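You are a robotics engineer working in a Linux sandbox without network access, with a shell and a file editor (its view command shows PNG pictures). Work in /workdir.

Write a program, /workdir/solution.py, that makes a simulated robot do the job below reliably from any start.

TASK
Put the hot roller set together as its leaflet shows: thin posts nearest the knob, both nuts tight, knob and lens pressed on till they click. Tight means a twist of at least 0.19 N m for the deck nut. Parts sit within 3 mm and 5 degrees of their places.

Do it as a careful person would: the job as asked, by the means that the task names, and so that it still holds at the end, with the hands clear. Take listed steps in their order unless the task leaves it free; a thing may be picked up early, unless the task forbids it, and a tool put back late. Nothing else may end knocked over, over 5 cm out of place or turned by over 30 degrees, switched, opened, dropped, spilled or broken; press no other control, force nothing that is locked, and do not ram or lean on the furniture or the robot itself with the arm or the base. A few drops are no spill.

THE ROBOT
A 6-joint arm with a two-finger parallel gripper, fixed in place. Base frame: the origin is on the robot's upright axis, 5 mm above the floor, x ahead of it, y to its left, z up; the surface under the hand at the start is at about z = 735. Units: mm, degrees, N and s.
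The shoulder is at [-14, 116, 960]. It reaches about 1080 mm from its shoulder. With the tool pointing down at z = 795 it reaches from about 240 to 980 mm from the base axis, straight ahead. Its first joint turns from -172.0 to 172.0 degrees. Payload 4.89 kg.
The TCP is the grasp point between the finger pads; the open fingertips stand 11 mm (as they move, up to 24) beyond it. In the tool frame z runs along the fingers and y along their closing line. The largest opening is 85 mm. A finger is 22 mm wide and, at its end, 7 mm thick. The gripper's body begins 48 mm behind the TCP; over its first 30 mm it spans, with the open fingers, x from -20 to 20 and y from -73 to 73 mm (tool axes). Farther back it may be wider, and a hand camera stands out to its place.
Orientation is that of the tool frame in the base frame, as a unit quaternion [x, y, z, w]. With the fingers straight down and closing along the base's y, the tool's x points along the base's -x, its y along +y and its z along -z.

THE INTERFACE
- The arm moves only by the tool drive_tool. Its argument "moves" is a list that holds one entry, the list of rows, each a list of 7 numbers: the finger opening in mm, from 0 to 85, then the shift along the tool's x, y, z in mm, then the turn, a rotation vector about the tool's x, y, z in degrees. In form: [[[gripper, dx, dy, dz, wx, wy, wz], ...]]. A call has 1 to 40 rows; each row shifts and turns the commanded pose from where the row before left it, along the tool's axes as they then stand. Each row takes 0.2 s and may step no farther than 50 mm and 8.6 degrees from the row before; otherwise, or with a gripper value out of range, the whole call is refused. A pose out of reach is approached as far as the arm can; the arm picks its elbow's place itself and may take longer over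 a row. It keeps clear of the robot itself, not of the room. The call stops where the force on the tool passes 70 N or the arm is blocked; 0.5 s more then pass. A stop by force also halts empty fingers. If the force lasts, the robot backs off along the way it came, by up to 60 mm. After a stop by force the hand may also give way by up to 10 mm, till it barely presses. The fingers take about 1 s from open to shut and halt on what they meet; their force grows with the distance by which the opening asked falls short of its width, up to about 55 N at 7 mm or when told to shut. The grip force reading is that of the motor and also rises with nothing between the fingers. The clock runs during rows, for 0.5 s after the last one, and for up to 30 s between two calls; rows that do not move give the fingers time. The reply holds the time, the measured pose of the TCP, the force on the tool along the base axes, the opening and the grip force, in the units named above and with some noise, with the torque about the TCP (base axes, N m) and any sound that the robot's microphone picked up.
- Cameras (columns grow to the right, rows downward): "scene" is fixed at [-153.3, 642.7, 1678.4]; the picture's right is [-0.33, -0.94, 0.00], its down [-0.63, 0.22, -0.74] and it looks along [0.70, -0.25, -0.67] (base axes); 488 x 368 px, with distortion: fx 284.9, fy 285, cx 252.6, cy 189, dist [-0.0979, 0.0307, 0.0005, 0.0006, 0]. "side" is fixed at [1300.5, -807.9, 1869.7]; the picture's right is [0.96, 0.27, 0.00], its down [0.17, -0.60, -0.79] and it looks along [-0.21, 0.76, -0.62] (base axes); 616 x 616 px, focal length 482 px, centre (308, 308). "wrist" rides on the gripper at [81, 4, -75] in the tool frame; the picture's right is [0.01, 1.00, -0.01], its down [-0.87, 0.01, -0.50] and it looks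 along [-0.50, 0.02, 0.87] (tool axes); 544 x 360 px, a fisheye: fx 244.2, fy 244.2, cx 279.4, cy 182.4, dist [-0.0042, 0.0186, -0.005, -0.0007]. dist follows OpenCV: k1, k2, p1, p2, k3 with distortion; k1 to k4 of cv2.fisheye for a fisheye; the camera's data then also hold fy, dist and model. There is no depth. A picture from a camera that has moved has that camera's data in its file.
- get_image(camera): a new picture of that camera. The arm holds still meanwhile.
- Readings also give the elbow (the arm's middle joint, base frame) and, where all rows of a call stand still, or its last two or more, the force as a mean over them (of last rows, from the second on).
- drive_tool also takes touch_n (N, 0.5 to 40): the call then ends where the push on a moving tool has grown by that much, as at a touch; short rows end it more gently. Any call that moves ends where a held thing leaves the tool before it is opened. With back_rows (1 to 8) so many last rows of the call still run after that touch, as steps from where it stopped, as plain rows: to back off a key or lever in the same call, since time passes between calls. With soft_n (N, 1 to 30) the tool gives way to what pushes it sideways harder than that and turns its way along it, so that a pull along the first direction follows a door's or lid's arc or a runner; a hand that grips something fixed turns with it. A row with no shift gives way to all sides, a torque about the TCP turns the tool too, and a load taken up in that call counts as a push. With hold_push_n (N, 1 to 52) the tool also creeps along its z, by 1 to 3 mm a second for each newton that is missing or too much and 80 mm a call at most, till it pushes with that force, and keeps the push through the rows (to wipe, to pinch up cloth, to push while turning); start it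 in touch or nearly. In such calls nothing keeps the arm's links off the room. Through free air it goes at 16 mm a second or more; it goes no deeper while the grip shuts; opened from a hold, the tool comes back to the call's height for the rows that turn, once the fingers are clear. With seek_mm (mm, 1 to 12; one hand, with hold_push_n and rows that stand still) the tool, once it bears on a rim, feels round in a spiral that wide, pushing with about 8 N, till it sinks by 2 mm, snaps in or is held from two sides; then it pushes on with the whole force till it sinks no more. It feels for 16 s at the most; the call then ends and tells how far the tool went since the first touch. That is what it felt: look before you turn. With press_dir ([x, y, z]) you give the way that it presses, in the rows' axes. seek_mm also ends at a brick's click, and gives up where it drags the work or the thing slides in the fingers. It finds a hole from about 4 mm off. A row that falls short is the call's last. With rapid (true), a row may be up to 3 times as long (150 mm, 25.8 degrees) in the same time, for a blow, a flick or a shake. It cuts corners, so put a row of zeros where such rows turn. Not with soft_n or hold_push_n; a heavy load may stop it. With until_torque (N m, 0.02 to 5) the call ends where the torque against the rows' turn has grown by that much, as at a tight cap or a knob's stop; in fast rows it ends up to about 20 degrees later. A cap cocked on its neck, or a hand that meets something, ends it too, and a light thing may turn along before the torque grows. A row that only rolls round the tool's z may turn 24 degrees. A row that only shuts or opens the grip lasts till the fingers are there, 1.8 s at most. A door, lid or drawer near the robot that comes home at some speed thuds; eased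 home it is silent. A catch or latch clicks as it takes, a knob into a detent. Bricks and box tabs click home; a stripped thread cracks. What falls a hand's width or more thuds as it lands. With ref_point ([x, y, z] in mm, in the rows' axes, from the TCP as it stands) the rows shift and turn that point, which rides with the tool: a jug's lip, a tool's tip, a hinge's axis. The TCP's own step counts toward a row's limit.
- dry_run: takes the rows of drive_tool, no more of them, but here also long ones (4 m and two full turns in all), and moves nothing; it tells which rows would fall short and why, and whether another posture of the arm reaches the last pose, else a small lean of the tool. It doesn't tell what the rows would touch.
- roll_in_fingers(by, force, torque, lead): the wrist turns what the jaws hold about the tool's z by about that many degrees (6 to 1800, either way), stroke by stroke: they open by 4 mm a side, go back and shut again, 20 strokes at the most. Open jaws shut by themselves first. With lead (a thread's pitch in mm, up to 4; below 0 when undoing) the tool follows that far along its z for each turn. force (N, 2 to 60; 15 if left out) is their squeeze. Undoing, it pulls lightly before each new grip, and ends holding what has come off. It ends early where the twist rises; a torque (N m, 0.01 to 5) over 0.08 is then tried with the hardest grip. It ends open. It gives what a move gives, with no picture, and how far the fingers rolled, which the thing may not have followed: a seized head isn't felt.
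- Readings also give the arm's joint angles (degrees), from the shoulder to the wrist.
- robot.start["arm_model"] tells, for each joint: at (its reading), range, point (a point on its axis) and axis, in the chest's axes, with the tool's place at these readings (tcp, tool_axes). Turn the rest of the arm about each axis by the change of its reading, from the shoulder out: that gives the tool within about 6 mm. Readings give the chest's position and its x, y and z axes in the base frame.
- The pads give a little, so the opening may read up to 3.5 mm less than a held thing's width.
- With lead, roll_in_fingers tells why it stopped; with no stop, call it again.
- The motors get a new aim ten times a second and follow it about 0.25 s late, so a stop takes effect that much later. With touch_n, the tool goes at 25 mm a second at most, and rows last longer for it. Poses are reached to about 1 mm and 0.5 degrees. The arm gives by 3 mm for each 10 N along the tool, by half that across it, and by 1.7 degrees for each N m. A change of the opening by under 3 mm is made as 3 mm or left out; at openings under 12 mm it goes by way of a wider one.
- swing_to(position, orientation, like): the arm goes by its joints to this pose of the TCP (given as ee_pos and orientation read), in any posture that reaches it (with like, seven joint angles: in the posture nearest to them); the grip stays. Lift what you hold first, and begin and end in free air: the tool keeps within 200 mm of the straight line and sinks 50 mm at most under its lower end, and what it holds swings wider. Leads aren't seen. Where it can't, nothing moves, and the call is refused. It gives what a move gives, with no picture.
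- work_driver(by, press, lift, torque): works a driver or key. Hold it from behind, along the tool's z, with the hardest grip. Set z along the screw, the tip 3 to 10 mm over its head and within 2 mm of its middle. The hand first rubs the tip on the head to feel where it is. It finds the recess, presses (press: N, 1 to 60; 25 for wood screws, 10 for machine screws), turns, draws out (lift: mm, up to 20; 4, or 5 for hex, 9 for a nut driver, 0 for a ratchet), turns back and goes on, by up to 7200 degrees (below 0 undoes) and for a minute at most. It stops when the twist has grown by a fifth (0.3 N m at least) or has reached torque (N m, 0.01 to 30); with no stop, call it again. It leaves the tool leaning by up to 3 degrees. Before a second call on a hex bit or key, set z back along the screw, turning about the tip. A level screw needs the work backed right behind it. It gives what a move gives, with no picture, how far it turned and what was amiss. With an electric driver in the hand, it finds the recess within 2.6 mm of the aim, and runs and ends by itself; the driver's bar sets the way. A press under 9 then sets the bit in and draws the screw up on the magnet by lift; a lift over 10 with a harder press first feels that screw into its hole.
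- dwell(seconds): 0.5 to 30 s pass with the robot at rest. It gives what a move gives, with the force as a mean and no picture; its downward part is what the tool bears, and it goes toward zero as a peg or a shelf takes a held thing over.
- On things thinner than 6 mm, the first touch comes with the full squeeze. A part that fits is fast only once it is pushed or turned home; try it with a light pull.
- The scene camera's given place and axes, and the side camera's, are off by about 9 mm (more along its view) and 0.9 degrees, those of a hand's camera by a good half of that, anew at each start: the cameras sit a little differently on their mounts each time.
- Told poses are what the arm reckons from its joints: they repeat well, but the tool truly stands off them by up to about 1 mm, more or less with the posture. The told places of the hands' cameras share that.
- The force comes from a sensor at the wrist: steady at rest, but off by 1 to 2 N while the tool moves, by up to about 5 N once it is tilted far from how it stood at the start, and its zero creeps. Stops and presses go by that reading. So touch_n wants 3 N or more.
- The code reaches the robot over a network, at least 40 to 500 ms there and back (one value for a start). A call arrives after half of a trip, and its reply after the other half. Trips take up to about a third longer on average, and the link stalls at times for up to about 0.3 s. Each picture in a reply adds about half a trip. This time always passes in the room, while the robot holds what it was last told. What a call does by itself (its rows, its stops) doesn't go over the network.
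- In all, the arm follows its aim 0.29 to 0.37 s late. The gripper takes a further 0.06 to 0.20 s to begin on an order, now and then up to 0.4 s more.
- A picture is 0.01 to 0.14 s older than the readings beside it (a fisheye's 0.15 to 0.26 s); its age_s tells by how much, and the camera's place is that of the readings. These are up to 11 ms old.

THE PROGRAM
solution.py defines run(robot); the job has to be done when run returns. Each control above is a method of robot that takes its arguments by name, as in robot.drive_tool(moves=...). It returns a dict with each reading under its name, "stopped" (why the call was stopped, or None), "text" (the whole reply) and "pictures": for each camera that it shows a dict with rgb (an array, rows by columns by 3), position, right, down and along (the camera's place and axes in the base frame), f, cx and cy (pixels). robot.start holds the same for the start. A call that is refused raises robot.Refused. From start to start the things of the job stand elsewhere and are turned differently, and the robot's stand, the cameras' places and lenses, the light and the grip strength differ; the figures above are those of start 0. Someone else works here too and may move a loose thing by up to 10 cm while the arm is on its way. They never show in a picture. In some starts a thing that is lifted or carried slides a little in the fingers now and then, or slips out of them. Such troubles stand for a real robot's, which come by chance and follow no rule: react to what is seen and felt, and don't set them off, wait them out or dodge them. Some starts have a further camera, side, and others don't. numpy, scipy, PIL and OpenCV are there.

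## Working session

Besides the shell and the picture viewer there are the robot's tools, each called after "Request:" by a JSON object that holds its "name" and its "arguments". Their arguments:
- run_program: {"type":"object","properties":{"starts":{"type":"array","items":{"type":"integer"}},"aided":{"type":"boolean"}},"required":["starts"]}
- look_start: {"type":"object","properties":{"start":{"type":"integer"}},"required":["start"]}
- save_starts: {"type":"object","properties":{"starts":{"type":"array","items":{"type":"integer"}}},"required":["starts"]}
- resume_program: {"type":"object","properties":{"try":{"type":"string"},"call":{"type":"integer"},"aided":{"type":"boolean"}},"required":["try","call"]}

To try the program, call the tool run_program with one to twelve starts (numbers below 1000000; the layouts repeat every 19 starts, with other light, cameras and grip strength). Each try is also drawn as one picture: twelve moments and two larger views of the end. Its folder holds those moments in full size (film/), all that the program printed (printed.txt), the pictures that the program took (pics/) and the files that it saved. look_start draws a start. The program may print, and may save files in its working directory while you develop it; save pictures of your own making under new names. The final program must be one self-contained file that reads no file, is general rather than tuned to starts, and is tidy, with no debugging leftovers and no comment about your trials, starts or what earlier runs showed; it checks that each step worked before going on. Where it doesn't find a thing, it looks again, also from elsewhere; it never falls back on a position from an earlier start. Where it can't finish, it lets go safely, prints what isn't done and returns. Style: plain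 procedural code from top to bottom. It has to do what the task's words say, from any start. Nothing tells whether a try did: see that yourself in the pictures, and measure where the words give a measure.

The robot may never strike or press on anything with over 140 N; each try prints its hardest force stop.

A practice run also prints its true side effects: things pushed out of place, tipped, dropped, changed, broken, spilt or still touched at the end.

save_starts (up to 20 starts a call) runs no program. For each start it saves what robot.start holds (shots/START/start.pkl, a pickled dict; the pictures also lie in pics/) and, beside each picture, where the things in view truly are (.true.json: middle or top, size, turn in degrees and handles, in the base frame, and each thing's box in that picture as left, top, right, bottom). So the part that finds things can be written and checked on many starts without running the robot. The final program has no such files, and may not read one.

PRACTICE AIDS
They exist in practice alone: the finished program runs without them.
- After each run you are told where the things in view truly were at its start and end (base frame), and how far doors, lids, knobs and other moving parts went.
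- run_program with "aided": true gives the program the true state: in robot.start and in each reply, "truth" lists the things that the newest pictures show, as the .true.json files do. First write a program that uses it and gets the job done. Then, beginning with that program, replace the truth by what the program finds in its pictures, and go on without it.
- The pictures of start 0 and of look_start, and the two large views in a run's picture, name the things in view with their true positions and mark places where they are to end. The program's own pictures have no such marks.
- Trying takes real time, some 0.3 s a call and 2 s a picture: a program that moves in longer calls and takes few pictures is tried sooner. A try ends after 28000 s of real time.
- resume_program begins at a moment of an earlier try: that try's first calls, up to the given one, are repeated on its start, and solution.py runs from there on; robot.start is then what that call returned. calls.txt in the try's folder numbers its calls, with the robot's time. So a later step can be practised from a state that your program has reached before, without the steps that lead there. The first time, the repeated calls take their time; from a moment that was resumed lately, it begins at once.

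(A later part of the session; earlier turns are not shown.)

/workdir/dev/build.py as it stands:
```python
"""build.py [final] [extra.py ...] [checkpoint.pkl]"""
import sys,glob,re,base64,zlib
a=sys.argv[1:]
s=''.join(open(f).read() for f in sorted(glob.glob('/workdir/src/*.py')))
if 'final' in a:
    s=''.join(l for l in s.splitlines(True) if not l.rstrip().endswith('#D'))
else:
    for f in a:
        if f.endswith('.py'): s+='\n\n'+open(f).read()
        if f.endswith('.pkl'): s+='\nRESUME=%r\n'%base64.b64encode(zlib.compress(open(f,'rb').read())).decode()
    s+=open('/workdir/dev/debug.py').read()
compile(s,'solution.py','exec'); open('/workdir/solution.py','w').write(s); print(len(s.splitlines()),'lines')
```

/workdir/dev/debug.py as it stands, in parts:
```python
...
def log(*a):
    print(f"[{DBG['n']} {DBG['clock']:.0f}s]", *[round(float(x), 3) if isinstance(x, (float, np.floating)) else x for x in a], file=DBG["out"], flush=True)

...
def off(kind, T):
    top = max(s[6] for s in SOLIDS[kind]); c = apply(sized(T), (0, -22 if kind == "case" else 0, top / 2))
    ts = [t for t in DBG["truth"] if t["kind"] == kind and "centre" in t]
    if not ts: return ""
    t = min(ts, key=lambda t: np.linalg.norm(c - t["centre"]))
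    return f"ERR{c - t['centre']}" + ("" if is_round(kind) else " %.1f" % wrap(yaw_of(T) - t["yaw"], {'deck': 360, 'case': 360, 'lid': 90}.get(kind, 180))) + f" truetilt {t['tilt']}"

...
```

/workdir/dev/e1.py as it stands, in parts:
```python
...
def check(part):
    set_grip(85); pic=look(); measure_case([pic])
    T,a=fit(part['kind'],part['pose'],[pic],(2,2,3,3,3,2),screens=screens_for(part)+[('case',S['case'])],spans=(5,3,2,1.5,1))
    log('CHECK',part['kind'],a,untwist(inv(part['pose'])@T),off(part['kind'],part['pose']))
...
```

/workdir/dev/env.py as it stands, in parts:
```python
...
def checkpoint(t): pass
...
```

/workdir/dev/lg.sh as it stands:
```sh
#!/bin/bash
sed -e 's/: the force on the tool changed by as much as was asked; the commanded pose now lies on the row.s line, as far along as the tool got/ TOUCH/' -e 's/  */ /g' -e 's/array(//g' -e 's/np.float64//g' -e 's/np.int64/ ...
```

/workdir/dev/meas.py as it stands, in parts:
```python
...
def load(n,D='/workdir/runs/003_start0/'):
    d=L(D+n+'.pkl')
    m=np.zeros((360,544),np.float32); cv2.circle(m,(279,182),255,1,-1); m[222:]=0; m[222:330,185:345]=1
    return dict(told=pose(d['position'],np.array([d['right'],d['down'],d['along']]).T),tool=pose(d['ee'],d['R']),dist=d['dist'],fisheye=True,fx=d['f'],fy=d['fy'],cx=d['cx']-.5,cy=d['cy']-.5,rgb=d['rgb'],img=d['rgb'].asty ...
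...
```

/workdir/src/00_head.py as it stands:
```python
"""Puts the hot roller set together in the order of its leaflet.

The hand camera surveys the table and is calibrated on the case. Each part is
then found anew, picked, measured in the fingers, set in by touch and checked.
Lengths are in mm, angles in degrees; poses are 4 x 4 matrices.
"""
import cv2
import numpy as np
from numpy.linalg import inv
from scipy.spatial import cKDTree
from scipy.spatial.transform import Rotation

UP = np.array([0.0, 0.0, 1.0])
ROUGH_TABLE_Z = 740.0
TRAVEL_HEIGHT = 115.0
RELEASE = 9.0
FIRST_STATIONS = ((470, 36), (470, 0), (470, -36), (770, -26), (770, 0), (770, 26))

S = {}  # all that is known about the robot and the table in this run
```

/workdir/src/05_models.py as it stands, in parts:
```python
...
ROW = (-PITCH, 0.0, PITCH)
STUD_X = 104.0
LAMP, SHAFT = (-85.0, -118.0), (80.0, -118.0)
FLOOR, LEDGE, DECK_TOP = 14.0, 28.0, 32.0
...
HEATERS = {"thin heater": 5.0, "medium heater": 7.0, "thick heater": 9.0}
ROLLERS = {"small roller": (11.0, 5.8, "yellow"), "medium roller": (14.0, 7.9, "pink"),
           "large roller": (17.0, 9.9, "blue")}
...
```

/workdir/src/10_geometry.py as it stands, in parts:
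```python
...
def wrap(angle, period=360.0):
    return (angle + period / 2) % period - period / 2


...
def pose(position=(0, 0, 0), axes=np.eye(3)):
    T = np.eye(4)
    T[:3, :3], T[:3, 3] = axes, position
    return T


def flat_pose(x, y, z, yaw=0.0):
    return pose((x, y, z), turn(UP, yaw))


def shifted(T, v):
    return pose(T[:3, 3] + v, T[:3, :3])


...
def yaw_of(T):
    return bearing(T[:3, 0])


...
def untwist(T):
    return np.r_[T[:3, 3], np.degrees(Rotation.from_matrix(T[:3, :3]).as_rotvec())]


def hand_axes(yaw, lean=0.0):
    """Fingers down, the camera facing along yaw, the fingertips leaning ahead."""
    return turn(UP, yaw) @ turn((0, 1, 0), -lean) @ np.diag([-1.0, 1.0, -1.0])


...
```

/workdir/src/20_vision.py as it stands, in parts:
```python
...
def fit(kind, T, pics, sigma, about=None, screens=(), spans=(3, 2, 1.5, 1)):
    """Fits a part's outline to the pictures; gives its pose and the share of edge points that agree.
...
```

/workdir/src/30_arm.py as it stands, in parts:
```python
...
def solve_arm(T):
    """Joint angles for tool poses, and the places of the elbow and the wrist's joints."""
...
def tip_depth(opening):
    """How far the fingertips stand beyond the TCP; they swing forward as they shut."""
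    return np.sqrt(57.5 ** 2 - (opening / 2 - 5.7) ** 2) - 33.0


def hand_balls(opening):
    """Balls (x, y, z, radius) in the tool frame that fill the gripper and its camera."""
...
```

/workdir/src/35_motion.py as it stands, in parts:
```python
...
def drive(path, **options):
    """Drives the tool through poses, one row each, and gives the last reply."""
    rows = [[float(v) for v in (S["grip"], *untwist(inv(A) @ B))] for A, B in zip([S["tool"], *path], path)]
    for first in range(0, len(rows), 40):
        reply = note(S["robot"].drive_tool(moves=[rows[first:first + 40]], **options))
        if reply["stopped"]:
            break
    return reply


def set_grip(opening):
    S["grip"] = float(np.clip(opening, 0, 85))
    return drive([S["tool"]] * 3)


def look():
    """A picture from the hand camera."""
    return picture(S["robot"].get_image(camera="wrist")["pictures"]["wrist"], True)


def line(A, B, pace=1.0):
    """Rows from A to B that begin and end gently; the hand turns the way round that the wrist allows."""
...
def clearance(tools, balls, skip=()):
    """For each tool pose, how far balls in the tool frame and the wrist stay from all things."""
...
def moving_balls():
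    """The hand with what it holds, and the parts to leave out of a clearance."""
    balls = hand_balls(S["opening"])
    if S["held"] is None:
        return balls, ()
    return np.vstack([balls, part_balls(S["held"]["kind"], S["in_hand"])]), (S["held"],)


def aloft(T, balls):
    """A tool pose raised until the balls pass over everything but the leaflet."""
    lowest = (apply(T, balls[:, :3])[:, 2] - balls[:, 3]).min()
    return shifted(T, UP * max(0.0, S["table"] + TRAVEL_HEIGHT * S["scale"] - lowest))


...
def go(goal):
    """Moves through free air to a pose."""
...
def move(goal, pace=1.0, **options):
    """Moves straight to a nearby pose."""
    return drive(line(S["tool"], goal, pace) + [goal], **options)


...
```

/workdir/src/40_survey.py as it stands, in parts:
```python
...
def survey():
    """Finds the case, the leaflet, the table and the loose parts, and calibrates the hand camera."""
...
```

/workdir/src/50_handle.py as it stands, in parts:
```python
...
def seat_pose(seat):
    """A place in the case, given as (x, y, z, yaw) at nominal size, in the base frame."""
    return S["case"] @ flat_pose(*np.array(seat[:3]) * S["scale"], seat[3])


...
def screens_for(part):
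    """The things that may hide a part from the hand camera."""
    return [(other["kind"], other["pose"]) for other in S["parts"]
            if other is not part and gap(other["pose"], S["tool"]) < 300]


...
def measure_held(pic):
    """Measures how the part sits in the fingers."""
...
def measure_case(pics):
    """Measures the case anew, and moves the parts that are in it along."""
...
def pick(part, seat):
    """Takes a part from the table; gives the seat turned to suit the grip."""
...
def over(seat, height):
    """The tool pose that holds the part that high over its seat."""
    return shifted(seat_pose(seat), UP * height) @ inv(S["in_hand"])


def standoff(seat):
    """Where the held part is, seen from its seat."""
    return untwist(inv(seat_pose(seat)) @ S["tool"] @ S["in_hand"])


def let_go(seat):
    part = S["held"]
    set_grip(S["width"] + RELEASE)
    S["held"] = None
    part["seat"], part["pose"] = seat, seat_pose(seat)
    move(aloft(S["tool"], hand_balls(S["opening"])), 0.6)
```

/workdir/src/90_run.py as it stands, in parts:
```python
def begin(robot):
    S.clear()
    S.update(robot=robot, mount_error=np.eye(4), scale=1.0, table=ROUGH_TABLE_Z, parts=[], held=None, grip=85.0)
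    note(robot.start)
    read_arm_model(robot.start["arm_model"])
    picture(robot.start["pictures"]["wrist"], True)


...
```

View /workdir/v/a.png

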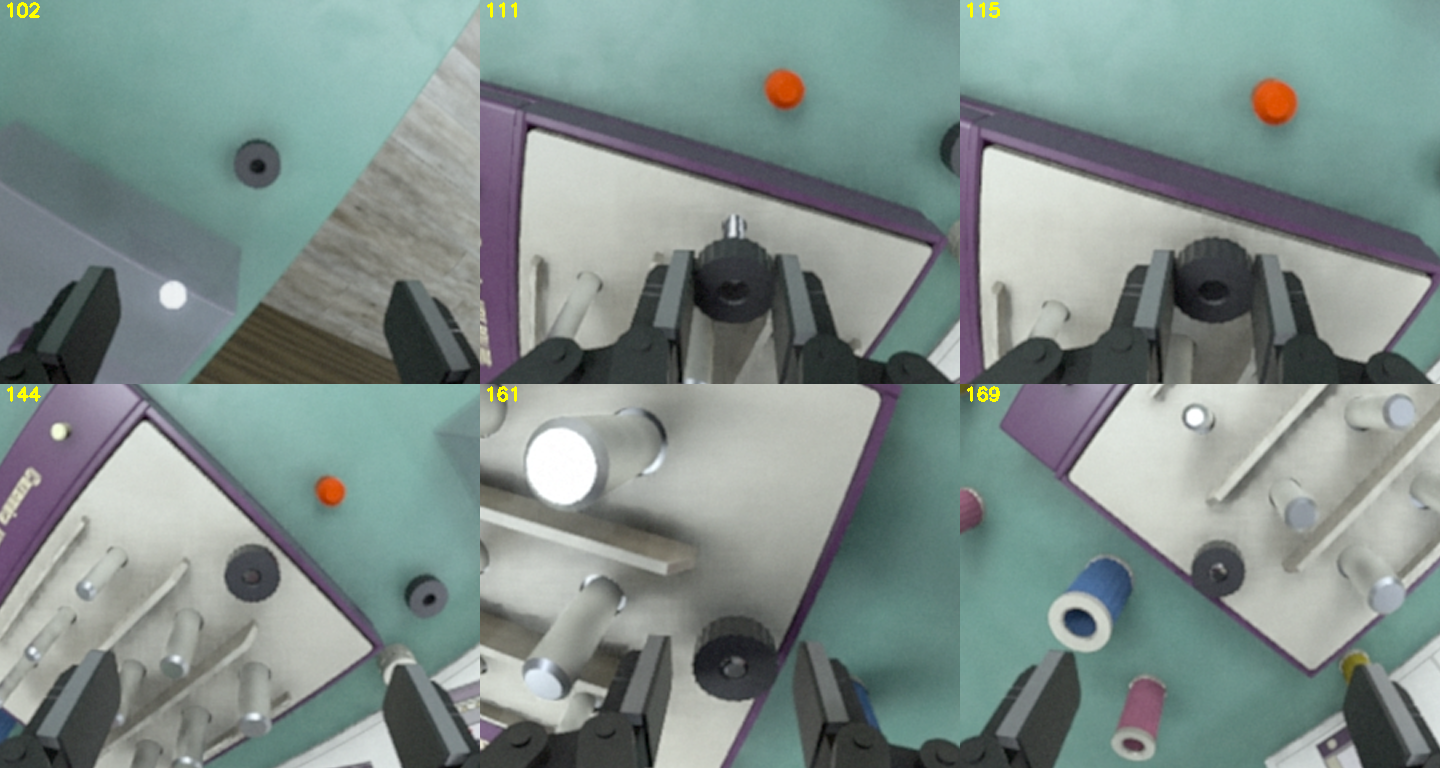

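```bash
cd /workdir && python3 - <<'E'
p='dev/build.py'; s=open(p).read()
s=s.replace("    s+=open('/workdir/dev/debug.py')","""        if ':' in f:
            import pickle; run,n=f.split(':'); st=pickle.loads([c for c in pickle.load(open(f'/workdir/runs/{run}/calls.pkl','rb')) if c[0]==int(n)][0][4])
            st['clutter']=pickle.load(open(glob.glob(f'/workdir/runs/{run}/ck_*.pkl')[0],'rb'))[1]['clutter']
            s+='\\nRESUME=%r\\n'%base64.b64encode(zlib.compress(pickle.dumps((int(n),st)))).decode()
    s+=open('/workdir/dev/debug.py')""")
open(p,'w').write(s)
E
cat > dev/e2.py <<'E'
def resumed():
    S['grip']=S['width']+6; drive([S['tool']]*2); part=S['held']
    seat=(-STUD_X,0,DECK_TOP,0)
    def at(yaw,h): return shifted(seat_pose(seat),UP*(h+6+tip_depth(S['width'])))@pose(axes=hand_axes(yaw))
    yaws=np.arange(-360,361,5); T=np.array([at(y,0) for y in yaws]); c=clearance(T,hand_balls(S['width']+6),[part]); log(np.c_[yaws,c,solve_arm(T)[0][:,5]][72:].T.round())
    y0=wrap(yaw_of(S['tool'])+180-yaw_of(S['case'])); log('y0',y0)
    total=0; hi,lo=y0+60,y0-60
    for k in range(22):
        h=lambda t:max(0,6.5-1.5*t/360)
        S['grip']=S['width']+6; drive([S['tool']]+line(S['tool'],at(hi,h(total)))); 
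        pic=look(); X,a=fit('nut',shifted(seat_pose(seat),UP*h(total)),[pic],(2,2,3)); log('nut',total,a,untwist(inv(seat_pose(seat))@X)[:3])
        S['grip']=0
        if total<1300:
            r=drive([S['tool']]+[at(hi-12*i,h(total+12*i)) for i in range(1,11)],until_torque=0.1); total+=120
        else:
            r=set_grip(0); m0=r['moment'][2]; o=[]
            for i in range(20):
                r=drive([S['tool']@flat_pose(0,0,0,6)]*2); total+=6; o.append(round(r['moment'][2]-m0,2))
            log('torque',total,o,r['contact_force'])
            if min(np.abs(o))>0.25 or total>2100: break
    let_go(seat); check(part)
E
python3 dev/build.py dev/e1.py dev/e2.py 007_start3:115
```

```text
1250 lines
```

Request:
{"name": "resume_program", "arguments": {"try": "007_start3", "call": 115, "aided": true}}

```text
start 3: the program ran to its end; ended at 214 s after 4 calls; force stops 0; side effects: the hand isn't clear of hr case; picture: runs/008_start3/film.png
truly, at the start (base frame, mm): roller case middle [494.0, 524.0, 768.0], turned -41.0 degrees; thin post heater middle [169.0, 599.0, 775.0], turned 47.0 degrees; small hot roller middle [310.0, 275.0, 772.0], turned -142.0 degrees; small hot roller middle [682.0, 565.0, 772.0], turned 3.0 degrees; small hot roller middle [472.0, 304.0, 772.0], turned 2.0 degrees; medium post heater middle [262.0, 686.0, 775.0], turned -40.0 degrees; medium hot roller middle [558.0, 293.0, 772.0], turned -152.0 degrees; medium hot roller middle [565.0, 159.0, 772.0], turned 143.0 degrees; medium hot roller middle [708.0, 409.0, 772.0], turned 139.0 degrees; thick post heater middle [292.0, 437.0, 775.0], turned -13.0 degrees; large hot roller middle [613.0, 392.0, 772.0], turned -54.0 degrees; large hot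 roller middle [653.0, 77.0, 772.0], turned 153.0 degrees; large hot roller middle [764.0, 153.0, 772.0], turned 21.0 degrees; roller deck middle [854.0, 322.0, 753.0], turned 45.0 degrees; roller lid middle [346.0, 836.0, 789.0], turned -45.0 degrees; deck nut middle [196.0, 774.0, 750.0], turned 179.0 degrees
truly, at the end (base frame, mm): roller case middle [495.0, 524.0, 768.0], turned -41.0 degrees; thin post heater middle [473.0, 500.0, 789.0], turned -41.0 degrees; small hot roller middle [310.0, 275.0, 772.0], turned -142.0 degrees; small hot roller middle [682.0, 565.0, 772.0], turned 3.0 degrees; small hot roller middle [472.0, 304.0, 772.0], turned 2.0 degrees; medium post heater middle [510.0, 541.0, 789.0], turned -41.0 degrees; medium hot roller middle [558.0, 293.0, 772.0], turned -152.0 degrees; medium hot roller middle [565.0, 159.0, 772.0], turned 143.0 degrees; medium hot roller middle [708.0, 409.0, 772.0], turned 139.0 degrees; thick post heater middle [546.0, 583.0, 789.0], turned -41.0 degrees; large hot roller middle [613.0, 392.0, 772.0], turned -54.0 degrees; large hot roller middle [653.0, 77.0, 772.0], turned 153.0 degrees; large hot roller middle [764.0, 153.0, 772.0], turned 21.0 degrees; roller deck middle [511.0, 541.0, 782.0], turned -41.0 degrees; roller lid middle [346.0, 836.0, 789.0], turned -45.0 degrees; deck nut middle [429.0, 611.0, 789.0], turned 79.0 degrees
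=120
  File "solution.py", line 782, in drive
    reply = note(S["robot"].drive_tool(moves=[rows[first:first + 40]], **options))
                 ~~~~~~~~~~~~~~~~~~~~~^^^^^^^^^^^^^^^^^^^^^^^^^^^^^^^^^^^^^^^^^^^
  File "solution.py", line 1224, in call
    r = getattr(self.r, name)(**kw); keep_truth(r); DBG["clock"] = r.get("clock", DBG["clock"])
           ~~~~~~~~~~~~^^
Refused: row 2 steps farther than a row can; nothing moved
```

```bash
cd /workdir; dev/lg.sh $(ls runs | tail -1) | cut -c1-400
```

```text
[116 211s] [[ 0. 5. 10. 15. 20. 25. 30. 35. 40. 45. 50. 55. 60. 65. 70. 75. 80. 85. 90. 95. 100. 105. 110. 115. 120. 125. 130. 135. 140. 145. 150. 155. 160. 165. 170. 175.
 180. 185. 190. 195. 200. 205. 210. 215. 220. 225. 230. 235. 240. 245. 250. 255. 260. 265. 270. 275. 280. 285. 290. 295. 300. 305. 310. 315. 320. 325. 330. 335. 340. 345. 350. 355.
 360.]
 [ 7. 7. 7. 7. 6. 5. 3. 3. 3. 3. 3. 3. 5. 6. 4. 2. 2. 1. 2. 1. 2. 2. 4. 6. 5. 3. 3. 3. 3. 3. 3. 5. 6. 7. 7. 7.
 7. 7. 7. 7. 6. 5. 3. 3. 3. 3. 3. 3. 5. 6. 4. 2. 2. 1. 2. 1. 2. 2. 4. 6. 5. 3. 3. 3. 3. 3. 3. 5. 6. 7. 7. 7.
 7.]
 [ 89. 84. 79. 74. 69. 64. 59. 54. 49. 44. 39. 34. 29. 24. 19. 14. 9. 4. -1. -6. -11. -16. -21. -26. -31. -36. -41. -46. -51. -56. -61. -66. -71. -76. -81. -86.
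 -91. -96. -101. -106. -111. -116. -121. -126. -131. -136. -141. -146. -151. -156. -161. -166. -171. -176. 179. 174. 169. 164. 159. 154. 149. 144. 139. 134. 129. 124. 119. 114. 109. 104. 99. 94.
 89.]]
[116 211s] y0 15.407
[118 214s] nut 0 0.667 [-0.29 -0.6 6. ]
[119 214s] Traceback (most recent call last):
 File "solution.py", line 1244, in run
 DBG["n"], st = pickle.loads(zlib.decompress(base64.b64decode(RESUME))); S.update(st, robot=spy); resumed()
 ~~~~~~~^^
 File "solution.py", line 1186, in resumed
 r=drive([S['tool']]+[at(hi-12*i,h(total+12*i)) for i in range(1,11)],until_torque=0.1); total+=120
 File "solution.py", line 782, in drive
 reply = note(S["robot"].drive_tool(moves=[rows[first:first + 40]], **options))
 ~~~~~~~~~~~~~~~~~~~~~^^^^^^^^^^^^^^^^^^^^^^^^^^^^^^^^^^^^^^^^^^^
 File "solution.py", line 1224, in call
 r = getattr(self.r, name)(**kw); keep_truth(r); DBG["clock"] = r.get("clock", DBG["clock"])
 ~~~~~~~~~~~~^^
Refused: row 2 steps farther than a row can; nothing moved

[119 214s] cpu 0.092
```

```bash
cd /workdir && sed -i 's/rows = \[\[float(v) for v in/rows = [[round(float(v), 4) for v in/' src/35_motion.py && sed -i "s/\[at(hi-12\*i,h(total+12\*i)) for i in range(1,11)\]/[S['tool']@flat_pose(0,0,0,12*i) for i in range(1,11)]/; s/; log(np.c_.*//" dev/e2.py && python3 dev/build.py dev/e1.py dev/e2.py 007_start3:115
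```

```text
1250 lines
```

Request:
{"name": "resume_program", "arguments": {"try": "007_start3", "call": 115}}

```text
start 3: the program ran to its end; ended at 535 s after 199 calls; force stops 0; side effects: none; picture: runs/009_start3/film.png
truly, at the start (base frame, mm): roller case middle [494.0, 524.0, 768.0], turned -41.0 degrees; thin post heater middle [169.0, 599.0, 775.0], turned 47.0 degrees; small hot roller middle [310.0, 275.0, 772.0], turned -142.0 degrees; small hot roller middle [682.0, 565.0, 772.0], turned 3.0 degrees; small hot roller middle [472.0, 304.0, 772.0], turned 2.0 degrees; medium post heater middle [262.0, 686.0, 775.0], turned -40.0 degrees; medium hot roller middle [558.0, 293.0, 772.0], turned -152.0 degrees; medium hot roller middle [565.0, 159.0, 772.0], turned 143.0 degrees; medium hot roller middle [708.0, 409.0, 772.0], turned 139.0 degrees; thick post heater middle [292.0, 437.0, 775.0], turned -13.0 degrees; large hot roller middle [613.0, 392.0, 772.0], turned -54.0 degrees; large hot roller middle [653.0, 77.0, 772.0], turned 153.0 degrees; large hot roller middle [764.0, 153.0, 772.0], turned 21.0 degrees; roller deck middle [854.0, 322.0, 753.0], turned 45.0 degrees; roller lid middle [346.0, 836.0, 789.0], turned -45.0 degrees; deck nut middle [196.0, 774.0, 750.0], turned 179.0 degrees
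truly, at the end (base frame, mm): roller case middle [343.0, 675.0, 768.0], turned 154.0 degrees; thin post heater middle [357.0, 704.0, 789.0], turned 154.0 degrees; small hot roller middle [310.0, 275.0, 772.0], turned -142.0 degrees; small hot roller middle [682.0, 565.0, 772.0], turned 3.0 degrees; small hot roller middle [472.0, 304.0, 772.0], turned 2.0 degrees; medium post heater middle [333.0, 654.0, 789.0], turned 154.0 degrees; medium hot roller middle [558.0, 293.0, 772.0], turned -152.0 degrees; medium hot roller middle [565.0, 159.0, 772.0], turned 143.0 degrees; medium hot roller middle [708.0, 409.0, 772.0], turned 139.0 degrees; thick post heater middle [309.0, 604.0, 789.0], turned 154.0 degrees; large hot roller middle [613.0, 392.0, 772.0], turned -54.0 degrees; large hot roller middle [653.0, 77.0, 772.0], turned 153.0 degrees; large hot roller middle [764.0, 153.0, 772.0], turned 21.0 degrees; roller deck middle [333.0, 655.0, 782.0], turned 154.0 degrees; roller lid middle [378.0, 892.0, 789.0], turned -26.0 degrees; deck nut middle [429.0, 607.0, 783.0], turned 178.0 degrees
```

```bash
cd /workdir; dev/lg.sh $(ls runs | tail -1) | cut -c1-300
```

```text
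[116 211s] y0 15.407
[118 214s] nut 0 0.646 [-0.4 -1.2 6.37]
[119 218s] > {'until_torque': 0.1} F [-0.6, 4.2, -0.4] M [0.01, 0.06, -0.01] open 26.8 
[121 223s] nut 120 0.66 [-0.27 -0.97 6.7 ]
[122 227s] > {'until_torque': 0.1} F [-5.8, -0.5, 1.5] M [0.31, -1.04, 0.01] open 26.8 
[124 232s] nut 240 0.692 [-0. -0.97 6.23]
[125 237s] > {'until_torque': 0.1} F [-3.6, -1.0, -1.0] M [0.49, -0.55, 0.02] open 26.8 
[127 242s] nut 360 0.704 [ 0.43 -0.59 4.92]
[128 246s] > {'until_torque': 0.1} F [-4.1, -1.9, -1.0] M [0.46, -0.34, 0.02] open 26.8 
[130 251s] nut 480 0.704 [ 0.38 -0.47 4.43]
[131 256s] > {'until_torque': 0.1} F [-2.9, -5.6, 0.1] M [0.24, -0.01, 0.01] open 26.8 
[133 261s] nut 600 0.691 [ 0.21 -0.13 3.9 ]
[134 265s] > {'until_torque': 0.1} F [-1.4, -8.7, 1.4] M [-0.04, 0.27, 0.01] open 26.8 
[136 270s] nut 720 0.604 [0.02 0.31 3.92]
[137 275s] > {'until_torque': 0.1} F [-1.3, -5.2, 1.0] M [-0.33, 0.88, 0.03] open 26.8 
[139 280s] nut 840 0.566 [-0.92 0.24 3.26]
[140 285s] > {'until_torque': 0.1} F [-0.9, -6.1, 0.6] M [-0.64, 0.39, 0.01] open 26.8 
[142 290s] nut 960 0.566 [-1.49 -0.43 4.46]
[143 296s] > {'until_torque': 0.1} F [-3.1, -0.2, 0.0] M [-0.33, -0.08, 0.03] open 26.8 
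[145 300s] nut 1080 0.647 [-1.24 -0.27 3.57]
[146 305s] > {'until_torque': 0.1} F [-4.0, 3.7, -0.6] M [0.0, -0.54, 0.03] open 26.8 
[148 310s] nut 1200 0.708 [-0.91 0.4 2.32]
[149 314s] > {'until_torque': 0.1} F [-3.5, 4.6, -0.2] M [0.27, -0.76, 0.02] open 26.8 
[151 319s] nut 1320 0.653 [ 0.73 -1.01 2.34]
[172 345s] torque 1440 [0.04, 0.04, 0.05, 0.04, 0.05, 0.04, 0.04, 0.04, 0.03, 0.03, 0.03, 0.04, 0.02, 0.03, 0.05, 0.03, 0.03, 0.05, 0.05, 0.04] [1.0, 5.8, -0.3]
[174 350s] nut 1440 0.436 [ 1.9 -0.34 -0.59]
[195 376s] torque 1560 [0.03, 0.02, 0.03, 0.02, 0.04, 0.01, 0.03, 0.03, 0.01, 0.03, 0.03, 0.04, 0.02, 0.03, 0.03, 0.02, 0.02, 0.02, 0.03, 0.03] [1.0, -4.5, 0.0]
[197 381s] nut 1560 0.308 [ 0.67 -1.18 0.34]
[218 406s] torque 1680 [0.03, 0.04, 0.05, 0.03, 0.05, 0.05, 0.04, 0.04, 0.03, 0.04, 0.04, 0.04, 0.04, 0.04, 0.04, 0.03, 0.03, 0.03, 0.05, 0.05] [-1.0, -9.1, 1.9]
[220 412s] nut 1680 0.531 [ 0.45 -1.05 -0.79]
[241 437s] torque 1800 [0.03, 0.04, 0.04, 0.04, 0.04, 0.05, 0.03, 0.05, 0.03, 0.02, 0.0, 0.01, 0.02, 0.03, -0.02, 0.02, 0.02, 0.02, 0.03, 0.03] [-3.5, -8.1, 1.0]
[243 442s] nut 1800 0.143 [ 1.16 -0.57 -0.53]
[264 468s] torque 1920 [0.06, 0.05, 0.04, 0.05, 0.04, 0.04, 0.05, 0.05, -0.01, 0.06, 0.05, 0.05, 0.05, 0.04, 0.0, 0.08, 0.11, 0.15, 0.17, 0.3] [-3.7, -1.5, 2.1]
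[266 473s] nut 1920 0.176 [-1.22 0.38 -0.14]
[287 499s] torque 2040 [0.18, 0.51, 0.99, 1.09, 1.17, 1.05, 1.14, 1.36, 1.07, 1.0, 0.61, 0.84, 0.56, 0.96, 0.67, 1.19, 1.02, 0.97, 0.97, 0.82] [1.1, 0.0, -0.4]
[289 503s] nut 2040 0.627 [0.06 1.3 1.56]
[310 529s] torque 2160 [0.8, 0.84, 1.0, 0.91, 0.95, 0.88, 0.85, 0.92, 0.94, 0.9, 0.99, 0.77, 0.57, 0.29, 0.73, 1.0, 0.71, 1.0, 0.8, 1.47] [-7.2, -7.5, 10.6]
[314 534s] case 0.01 [0.24 0.72 0. 0. 0. 0.37] 
[314 534s] CHECK nut 0.617 [ 1.21 -1.97 1.53 0.33 0.26 -0. ] 
[314 534s] cpu 1.38
```

```bash
cd /workdir && python3 -c "
import pickle,collections
c=collections.Counter()
for r in ['009_start3','007_start3','006_start2']:
  for x in pickle.load(open(f'runs/{r}/calls.pkl','rb')):
    for l in x[3]['text'].split('\n'): c[l.split(':')[0][:50]]+=1
print(c)"
cat > src/60_steps.py <<'E'


# ------------------------------------------------------ the steps of the job

def push(force, rows=4, **options):
    """Presses straight down with a force, then eases off again; gives the reply of the press."""
    down = [round(float(v), 3) for v in -UP @ S["tool"][:3, :3]]
    if down[2] < 0.99:
        options["press_dir"] = down
    reply = drive([S["tool"]] * rows, hold_push_n=force, **options)
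    drive([shifted(S["tool"], UP * GIVE * max(0.0, S["force"][2] - 1))])
    return reply


def set_in(seat, entry, rest=0.0):
    """Lowers the held part by touch from the height of its entry to where it should come to rest."""
    entry, rest = entry * S["scale"], rest * S["scale"]
    go(aloft(over(seat, 0), moving_balls()[0]))
    pic = look()
    measure_held(pic)
    measure_case([pic])
    for attempt in range(4):
        move(over(seat, entry + 9), 0.6)
        pic = look()
        measure_held(pic)
        measure_case([pic])
        move(over(seat, entry + 3))
        move(over(seat, rest - 4), 0.08, touch_n=4)
        log("touch", standoff(seat))  #D
        if standoff(seat)[2] > rest + 1.2:
            push(7)
            log("pushed", standoff(seat))  #D
        if standoff(seat)[2] > rest + 1.8:
            push(8, seek_mm=3)
            log("sought", standoff(seat))  #D
        if standoff(seat)[2] < rest + 1.8:
            return True
    return False


def spin(angle, step, **options):
    """Rolls the hand clockwise about its own axis, once the fingers have moved."""
    count = int(np.ceil(abs(angle) / step))
    return drive([S["tool"] @ flat_pose(0, 0, 0, angle * i / count) for i in range(count + 1)], **options)


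def tighten(part, seat):
    """Runs the held nut down its stud stroke by stroke and tightens it; gives the twist it took."""
    def around(yaw, height):
        above = 6 * S["scale"] + tip_depth(S["width"]) + max(height, 0)
        return pose(seat_pose(seat)[:3, 3] + UP * above, hand_axes(yaw))

    yaws = yaw_of(S["tool"]) + 180 + solve_arm(S["tool"])[0][5] + np.arange(-165, 166, 5)
    room = clearance(np.array([around(yaw, 0) for yaw in yaws]), hand_balls(S["width"] + 6), [part])
    arcs = [(min(room[a:b + 1].min(), 2.5) * 45 + yaws[b] - yaws[a] - abs(wrap(yaws[b] - 250 - yaw_of(S["tool"]))) / 5, a, b)
            for a in range(len(yaws)) for b in range(a + 6, min(a + 31, len(yaws)))]
    _, last, first = max(arcs)
    stroke, height = yaws[first] - yaws[last], standoff(seat)[2]
    log("arc", stroke, room[last:first + 1].min(), wrap(yaws[first] - 180 - yaw_of(S["tool"])))  #D
    for _ in range(int(2900 / stroke)):
        S["grip"] = S["width"] + 6
        spin(solve_arm(around(yaws[first], height))[0][5] - solve_arm(S["tool"])[0][5] + 0.01, 22)
        free = move(around(yaws[first], height))["moment"][2]
        S["grip"] = S["width"] - 4
        reply = spin(stroke, 14 if height > 1.3 else 7, until_torque=0.12)
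        height -= THREAD_LEAD * stroke / 360
        if reply["stopped"]:
            torque = set_grip(0)["moment"][2] - free
            for _ in range(12):
                if torque >= TIGHT:
                    log("tight", torque, height)  #D
                    return torque
                torque = drive([S["tool"] @ flat_pose(0, 0, 0, 2.5)] * 2)["moment"][2] - free
                log("torque", torque)  #D
    return 0.0


def press_on(seat):
    """Presses the held cap onto its pin, harder each time, till it clicks."""
    for force in (15, 27, 39, 52):
        reply = push(force, 8)
        log("press", force, standoff(seat), [k for k in reply])  #D
        if "click" in reply["text"]:
            return True
    return False
E
sed -i 's/^RELEASE = 9.0/RELEASE = 9.0\nGIVE = 0.3\nTHREAD_LEAD = 1.25\nTIGHT = 0.34/' src/00_head.py
cat > dev/e1.py <<'E'
def get(kind): return [p for p in S['parts'] if p['kind']==kind and p['seat'] is None][0]
def check(part):
    set_grip(85); pic=look(); measure_case([pic])
    T,a=fit(part['kind'],part['pose'],[pic],(2,2,3,3,3,2),screens=screens_for(part)+[('case',S['case'])],spans=(5,3,2,1.5,1))
    log('CHECK',part['kind'],a,untwist(inv(part['pose'])@T),off(part['kind'],part['pose']))
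def run(robot):
    begin(robot); survey(); checkpoint('survey')
    steps=[(k,(0,y,FLOOR,0),4,0) for k,y in zip(HEATERS,ROW)]+[('deck',(0,0,LEDGE,0),50,0)]+[('nut',(x,0,DECK_TOP,0),18,6.4) for x in(-STUD_X,STUD_X)]
    steps+=[(k,(x,y,DECK_TOP,0),46,0) for k,y in list(zip(ROLLERS,ROW))[::-1] for x in ROW]+[('lens',(*LAMP,28.5,0),10,4),('knob',(*SHAFT,28.5,0),10,4),('lid',(0,0,DECK_TOP,0),58,0)]
    for i,(kind,seat,h,rest) in enumerate(steps):
        part=get(kind); seat=pick(part,seat)
        log('SET',kind,set_in(seat,h,rest))
        if kind=='nut': log('TIGHTEN',tighten(part,seat))
        if kind in('lens','knob'): log('PRESS',press_on(seat)); measure_held(look()); log(standoff(seat))
        let_go(seat); check(part)
E
python3 dev/build.py dev/e1.py
```

```text
Counter({'clock': 299, 'ee_pos': 299, 'orientation': 299, 'contact_force': 299, 'moment': 299, 'opening': 299, 'grip_force': 299, 'joint angles': 299, 'elbow': 299, 'chest position': 299, 'chest axes': 299, "joints allow a turn about the tool's z of": 296, 'taken': 69, 'mean force': 49, 'fingers rolled': 3, 'strokes': 3, 'stopped': 2, 'stopped in row 7': 2, 'stopped in row 10': 1, 'stopped in row 4': 1, 'stopped in row 8': 1, 'stopped in row 6': 1, 'stopped in row 15': 1})
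1307 lines
```

Request:
{"name": "run_program", "arguments": {"starts": [4,6,7,8,11,12], "aided": true}}

```text
start 4: the program ran to its end; ended at 1107 s after 562 calls; force stops 0; side effects: none; picture: runs/010_start4/film.png
truly, at the start (base frame, mm): roller case middle [783.0, 3.0, 770.0], turned -94.0 degrees; thin post heater middle [696.0, 266.0, 777.0], turned -85.0 degrees; small hot roller middle [717.0, -201.0, 774.0], turned 167.0 degrees; small hot roller middle [586.0, -404.0, 774.0], turned -156.0 degrees; small hot roller middle [640.0, -465.0, 774.0], turned -34.0 degrees; medium post heater middle [761.0, 245.0, 777.0], turned -107.0 degrees; medium hot roller middle [581.0, 123.0, 774.0], turned 66.0 degrees; medium hot roller middle [461.0, -173.0, 774.0], turned 99.0 degrees; medium hot roller middle [663.0, -379.0, 774.0], turned 92.0 degrees; thick post heater middle [515.0, 118.0, 777.0], turned 91.0 degrees; large hot roller middle [773.0, -178.0, 774.0], turned -58.0 degrees; large hot roller middle [558.0, -463.0, 774.0], turned -2.0 degrees; large hot roller middle [596.0, -225.0, 774.0], turned -165.0 degrees; roller deck middle [862.0, -403.0, 756.0], turned -43.0 degrees; roller lid middle [905.0, 316.0, 791.0], turned -95.0 degrees; deck nut middle [452.0, 226.0, 753.0], turned -177.0 degrees
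truly, at the end (base frame, mm): roller case middle [782.0, 3.0, 770.0], turned -94.0 degrees; thin post heater middle [750.0, 5.0, 791.0], turned -94.0 degrees; small hot roller middle [753.0, 60.0, 807.0], turned -168.0 degrees; small hot roller middle [746.0, -49.0, 807.0], turned -141.0 degrees; small hot roller middle [749.0, 5.0, 807.0], turned -20.0 degrees; medium post heater middle [804.0, 2.0, 791.0], turned -94.0 degrees; medium hot roller middle [808.0, 56.0, 807.0], turned 61.0 degrees; medium hot roller middle [800.0, -52.0, 807.0], turned 91.0 degrees; medium hot roller middle [804.0, 2.0, 807.0], turned 85.0 degrees; thick post heater middle [858.0, -2.0, 791.0], turned 86.0 degrees; large hot roller middle [862.0, 52.0, 807.0], turned -61.0 degrees; large hot roller middle [854.0, -56.0, 807.0], turned 8.0 degrees; large hot roller middle [858.0, -2.0, 807.0], turned 179.0 degrees; roller deck middle [805.0, 1.0, 784.0], turned -94.0 degrees; roller lid middle [805.0, 2.0, 824.0], turned -94.0 degrees; deck nut middle [797.0, -103.0, 785.0], turned -171.0 degrees

start 6: the program ran to its end; ended at 1146 s after 539 calls; force stops 0; side effects: none; picture: runs/010_start6/film.png
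truly, at the start (base frame, mm): roller case middle [599.0, 472.0, 758.0], turned -56.0 degrees; thin post heater middle [395.0, 676.0, 765.0], turned 125.0 degrees; small hot roller middle [476.0, 163.0, 762.0], turned 13.0 degrees; small hot roller middle [440.0, 379.0, 762.0], turned -79.0 degrees; small hot roller middle [410.0, 324.0, 762.0], turned 31.0 degrees; medium post heater middle [322.0, 366.0, 765.0], turned 54.0 degrees; medium hot roller middle [715.0, 324.0, 762.0], turned -164.0 degrees; medium hot roller middle [639.0, 223.0, 762.0], turned -142.0 degrees; medium hot roller middle [834.0, 388.0, 762.0], turned -10.0 degrees; thick post heater middle [298.0, 640.0, 765.0], turned 160.0 degrees; large hot roller middle [738.0, 133.0, 762.0], turned 17.0 degrees; large hot roller middle [591.0, 131.0, 762.0], turned -137.0 degrees; large hot roller middle [530.0, 261.0, 762.0], turned 7.0 degrees; roller deck middle [914.0, 244.0, 744.0], turned 44.0 degrees; roller lid middle [448.0, 815.0, 779.0], turned -32.0 degrees; deck nut middle [304.0, 446.0, 740.0], turned 146.0 degrees
truly, at the end (base frame, mm): roller case middle [604.0, 468.0, 758.0], turned -56.0 degrees; thin post heater middle [577.0, 450.0, 779.0], turned 125.0 degrees; small hot roller middle [609.0, 405.0, 791.0], turned 18.0 degrees; small hot roller middle [546.0, 495.0, 791.0], turned -74.0 degrees; small hot roller middle [577.0, 450.0, 791.0], turned 5.0 degrees; medium post heater middle [623.0, 481.0, 779.0], turned 124.0 degrees; medium hot roller middle [593.0, 526.0, 791.0], turned -143.0 degrees; medium hot roller middle [623.0, 481.0, 791.0], turned -167.0 degrees; medium hot roller middle [654.0, 436.0, 791.0], turned -36.0 degrees; thick post heater middle [668.0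, 512.0, 779.0], turned 124.0 degrees; large hot roller middle [699.0, 467.0, 791.0], turned 6.0 degrees; large hot roller middle [668.0, 512.0, 791.0], turned -147.0 degrees; large hot roller middle [637.0, 556.0, 791.0], turned 55.0 degrees; roller deck middle [912.0, 243.0, 744.0], turned 44.0 degrees; roller lid middle [625.0, 481.0, 802.0], turned -55.0 degrees; deck nut middle [563.0, 568.0, 773.0], turned 88.0 degrees

start 7: the program ran to its end; ended at 1123 s after 531 calls; force stops 0; side effects: none; picture: runs/010_start7/film.png
truly, at the start (base frame, mm): roller case middle [526.0, 390.0, 761.0], turned -64.0 degrees; thin post heater middle [173.0, 404.0, 768.0], turned -54.0 degrees; small hot roller middle [605.0, 179.0, 765.0], turned -20.0 degrees; small hot roller middle [635.0, 62.0, 765.0], turned -11.0 degrees; small hot roller middle [452.0, 171.0, 765.0], turned 63.0 degrees; medium post heater middle [427.0, 623.0, 768.0], turned -139.0 degrees; medium hot roller middle [509.0, 125.0, 765.0], turned 129.0 degrees; medium hot roller middle [413.0, 128.0, 765.0], turned 159.0 degrees; medium hot roller middle [686.0, 87.0, 765.0], turned -174.0 degrees; thick post heater middle [320.0, 537.0, 768.0], turned -34.0 degrees; large hot roller middle [629.0, -20.0, 765.0], turned -27.0 degrees; large hot roller middle [323.0, 347.0, 765.0], turned 35.0 degrees; large hot roller middle [667.0, 206.0, 765.0], turned 165.0 degrees; roller deck middle [862.0, 234.0, 747.0], turned 39.0 degrees; roller lid middle [453.0, 827.0, 783.0], turned 51.0 degrees; deck nut middle [113.0, 512.0, 743.0], turned 175.0 degrees
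truly, at the end (base frame, mm): roller case middle [525.0, 389.0, 761.0], turned -65.0 degrees; thin post heater middle [495.0, 374.0, 783.0], turned -65.0 degrees; small hot roller middle [471.0, 425.0, 798.0], turned 6.0 degrees; small hot roller middle [519.0, 324.0, 798.0], turned -22.0 degrees; small hot roller middle [495.0, 374.0, 798.0], turned 118.0 degrees; medium post heater middle [545.0, 399.0, 783.0], turned 115.0 degrees; medium hot roller middle [522.0, 449.0, 798.0], turned 154.0 degrees; medium hot roller middle [568.0, 350.0, 798.0], turned 140.0 degrees; medium hot roller middle [784.0, 142.0, 750.0], turned -89.0 degrees; thick post heater middle [596.0, 423.0, 783.0], turned -64.0 degrees; large hot roller middle [620.0, 373.0, 798.0], turned -30.0 degrees; large hot roller middle [571.0, 473.0, 798.0], turned 46.0 degrees; large hot roller middle [595.0, 423.0, 798.0], turned -127.0 degrees; roller deck middle [546.0, 399.0, 775.0], turned -65.0 degrees; roller lid middle [547.0, 399.0, 816.0], turned 25.0 degrees; deck nut middle [592.0, 302.0, 776.0], turned 149.0 degrees

start 8: the program ran to its end; ended at 47 s after 23 calls; force stops 0; side effects: none; picture: runs/010_start8/film.png
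truly, at the start (base frame, mm): roller case middle [447.0, 472.0, 761.0], turned -45.0 degrees; thin post heater middle [205.0, 569.0, 768.0], turned -78.0 degrees; small hot roller middle [661.0, 180.0, 765.0], turned 80.0 degrees; small hot roller middle [554.0, 256.0, 765.0], turned -5.0 degrees; small hot roller middle [638.0, 278.0, 765.0], turned -22.0 degrees; medium post heater middle [288.0, 657.0, 768.0], turned 132.0 degrees; medium hot roller middle [292.0, 191.0, 765.0], turned 177.0 degrees; medium hot roller middle [238.0, 405.0, 765.0], turned -92.0 degrees; medium hot roller middle [309.0, 314.0, 765.0], turned -177.0 degrees; thick post heater middle [-1.0, 450.0, 768.0], turned -20.0 degrees; large hot roller middle [569.0, 65.0, 765.0], turned 80.0 degrees; large hot roller middle [516.0, 305.0, 765.0], turned 89.0 degrees; large hot roller middle [401.0, 262.0, 765.0], turned 167.0 degrees; roller deck middle [793.0, 415.0, 748.0], turned -149.0 degrees; roller lid middle [288.0, 872.0, 781.0], turned -37.0 degrees; deck nut middle [33.0, 671.0, 745.0], turned -145.0 degrees
truly, at the end (base frame, mm): roller case middle [447.0, 472.0, 761.0], turned -45.0 degrees; thin post heater middle [205.0, 569.0, 768.0], turned -78.0 degrees; small hot roller middle [661.0, 180.0, 765.0], turned 80.0 degrees; small hot roller middle [554.0, 256.0, 765.0], turned -5.0 degrees; small hot roller middle [638.0, 278.0, 765.0], turned -22.0 degrees; medium post heater middle [288.0, 657.0, 768.0], turned 132.0 degrees; medium hot roller middle [292.0, 191.0, 765.0], turned 177.0 degrees; medium hot roller middle [238.0, 405.0, 765.0], turned -92.0 degrees; medium hot roller middle [309.0, 314.0, 765.0], turned -177.0 degrees; thick post heater middle [-1.0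, 450.0, 768.0], turned -20.0 degrees; large hot roller middle [569.0, 65.0, 765.0], turned 80.0 degrees; large hot roller middle [516.0, 305.0, 765.0], turned 89.0 degrees; large hot roller middle [401.0, 262.0, 765.0], turned 167.0 degrees; roller deck middle [793.0, 415.0, 748.0], turned -149.0 degrees; roller lid middle [288.0, 872.0, 781.0], turned -37.0 degrees; deck nut middle [33.0, 671.0, 745.0], turned -145.0 degrees
Traceback (most recent call last):
  File "solution.py", line 1303, in run
    real_run(spy)
    ~~~~~~~~^^^^^
  File "solution.py", line 1244, in run
    begin(robot); survey(); checkpoint('survey')
                  ~~~~~~^^
  File "solution.py", line 971, in survey
    raise RuntimeError("the case could not be measured")
RuntimeError: the case could not be measured

start 11: the program ran to its end; ended at 46 s after 23 calls; force stops 0; side effects: none; picture: runs/010_start11/film.png
truly, at the start (base frame, mm): roller case middle [439.0, 472.0, 769.0], turned -54.0 degrees; thin post heater middle [131.0, 754.0, 775.0], turned -146.0 degrees; small hot roller middle [567.0, 322.0, 772.0], turned -110.0 degrees; small hot roller middle [238.0, 297.0, 772.0], turned 68.0 degrees; small hot roller middle [369.0, 204.0, 772.0], turned 105.0 degrees; medium post heater middle [138.0, 637.0, 775.0], turned 32.0 degrees; medium hot roller middle [453.0, 257.0, 772.0], turned -92.0 degrees; medium hot roller middle [615.0, 524.0, 772.0], turned -60.0 degrees; medium hot roller middle [225.0, 438.0, 772.0], turned -20.0 degrees; thick post heater middle [189.0, 411.0, 775.0], turned 130.0 degrees; large hot roller middle [654.0, 492.0, 772.0], turned -142.0 degrees; large hot roller middle [455.0, 115.0, 772.0], turned -118.0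 degrees; large hot roller middle [647.0, 182.0, 772.0], turned 176.0 degrees; roller deck middle [758.0, 277.0, 756.0], turned -62.0 degrees; roller lid middle [362.0, 839.0, 788.0], turned -83.0 degrees; deck nut middle [470.0, 661.0, 752.0], turned 108.0 degrees
truly, at the end (base frame, mm): roller case middle [439.0, 472.0, 769.0], turned -54.0 degrees; thin post heater middle [131.0, 754.0, 775.0], turned -146.0 degrees; small hot roller middle [567.0, 322.0, 772.0], turned -110.0 degrees; small hot roller middle [238.0, 297.0, 772.0], turned 68.0 degrees; small hot roller middle [369.0, 204.0, 772.0], turned 105.0 degrees; medium post heater middle [138.0, 637.0, 775.0], turned 32.0 degrees; medium hot roller middle [453.0, 257.0, 772.0], turned -92.0 degrees; medium hot roller middle [615.0, 524.0, 772.0], turned -60.0 degrees; medium hot roller middle [225.0, 438.0, 772.0], turned -20.0 degrees; thick post heater middle [189.0, 411.0, 775.0], turned 130.0 degrees; large hot roller middle [654.0, 492.0, 772.0], turned -142.0 degrees; large hot roller middle [455.0, 115.0, 772.0], turned -118.0 degrees; large hot roller middle [647.0, 182.0, 772.0], turned 176.0 degrees; roller deck middle [758.0, 277.0, 756.0], turned -62.0 degrees; roller lid middle [362.0, 839.0, 788.0], turned -83.0 degrees; deck nut middle [470.0, 661.0, 752.0], turned 108.0 degrees
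Traceback (most recent call last):
  File "solution.py", line 1303, in run
    real_run(spy)
    ~~~~~~~~^^^^^
  File "solution.py", line 1244, in run
    begin(robot); survey(); checkpoint('survey')
                  ~~~~~~^^
  File "solution.py", line 971, in survey
    raise RuntimeError("the case could not be measured")
RuntimeError: the case could not be measured

start 12: the program ran to its end; ended at 1247 s after 602 calls; force stops 0; side effects: none; picture: runs/010_start12/film.png
truly, at the start (base frame, mm): roller case middle [646.0, 83.0, 762.0], turned -91.0 degrees; thin post heater middle [389.0, 46.0, 769.0], turned -94.0 degrees; small hot roller middle [681.0, -122.0, 766.0], turned -119.0 degrees; small hot roller middle [377.0, -247.0, 766.0], turned -147.0 degrees; small hot roller middle [494.0, -428.0, 766.0], turned -109.0 degrees; medium post heater middle [563.0, 296.0, 769.0], turned -107.0 degrees; medium hot roller middle [536.0, -224.0, 766.0], turned 103.0 degrees; medium hot roller middle [465.0, -280.0, 766.0], turned -129.0 degrees; medium hot roller middle [780.0, -79.0, 766.0], turned -66.0 degrees; thick post heater middle [457.0, 249.0, 769.0], turned -147.0 degrees; large hot roller middle [638.0, -289.0, 766.0], turned 107.0 degrees; large hot roller middle [528.0, -147.0, 766.0], turned -33.0 degrees; large hot roller middle [487.0, -29.0, 766.0], turned 66.0 degrees; roller deck middle [797.0, -251.0, 748.0], turned 101.0 degrees; roller lid middle [763.0, 400.0, 782.0], turned -94.0 degrees; deck nut middle [639.0, 399.0, 745.0], turned 78.0 degrees
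truly, at the end (base frame, mm): roller case middle [637.0, 81.0, 762.0], turned -92.0 degrees; thin post heater middle [607.0, 82.0, 782.0], turned -92.0 degrees; small hot roller middle [605.0, 30.0, 796.0], turned -121.0 degrees; small hot roller middle [609.0, 134.0, 796.0], turned -89.0 degrees; small hot roller middle [607.0, 82.0, 796.0], turned -79.0 degrees; medium post heater middle [563.0, 294.0, 769.0], turned -107.0 degrees; medium hot roller middle [658.0, 81.0, 796.0], turned 100.0 degrees; medium hot roller middle [659.0, 131.0, 796.0], turned -86.0 degrees; medium hot roller middle [655.0, 29.0, 796.0], turned -96.0 degrees; thick post heater middle [710.0, 79.0, 782.0], turned -92.0 degrees; large hot roller middle [709.0, 27.0, 796.0], turned 106.0 degrees; large hot roller middle [712.0, 130.0, 796.0], turned 23.0 degrees; large hot roller middle [710.0, 79.0, 796.0], turned 29.0 degrees; roller deck middle [659.0, 80.0, 775.0], turned -93.0 degrees; roller lid middle [659.0, 81.0, 813.0], turned -93.0 degrees; deck nut middle [654.0, -19.0, 776.0], turned -39.0 degrees
```

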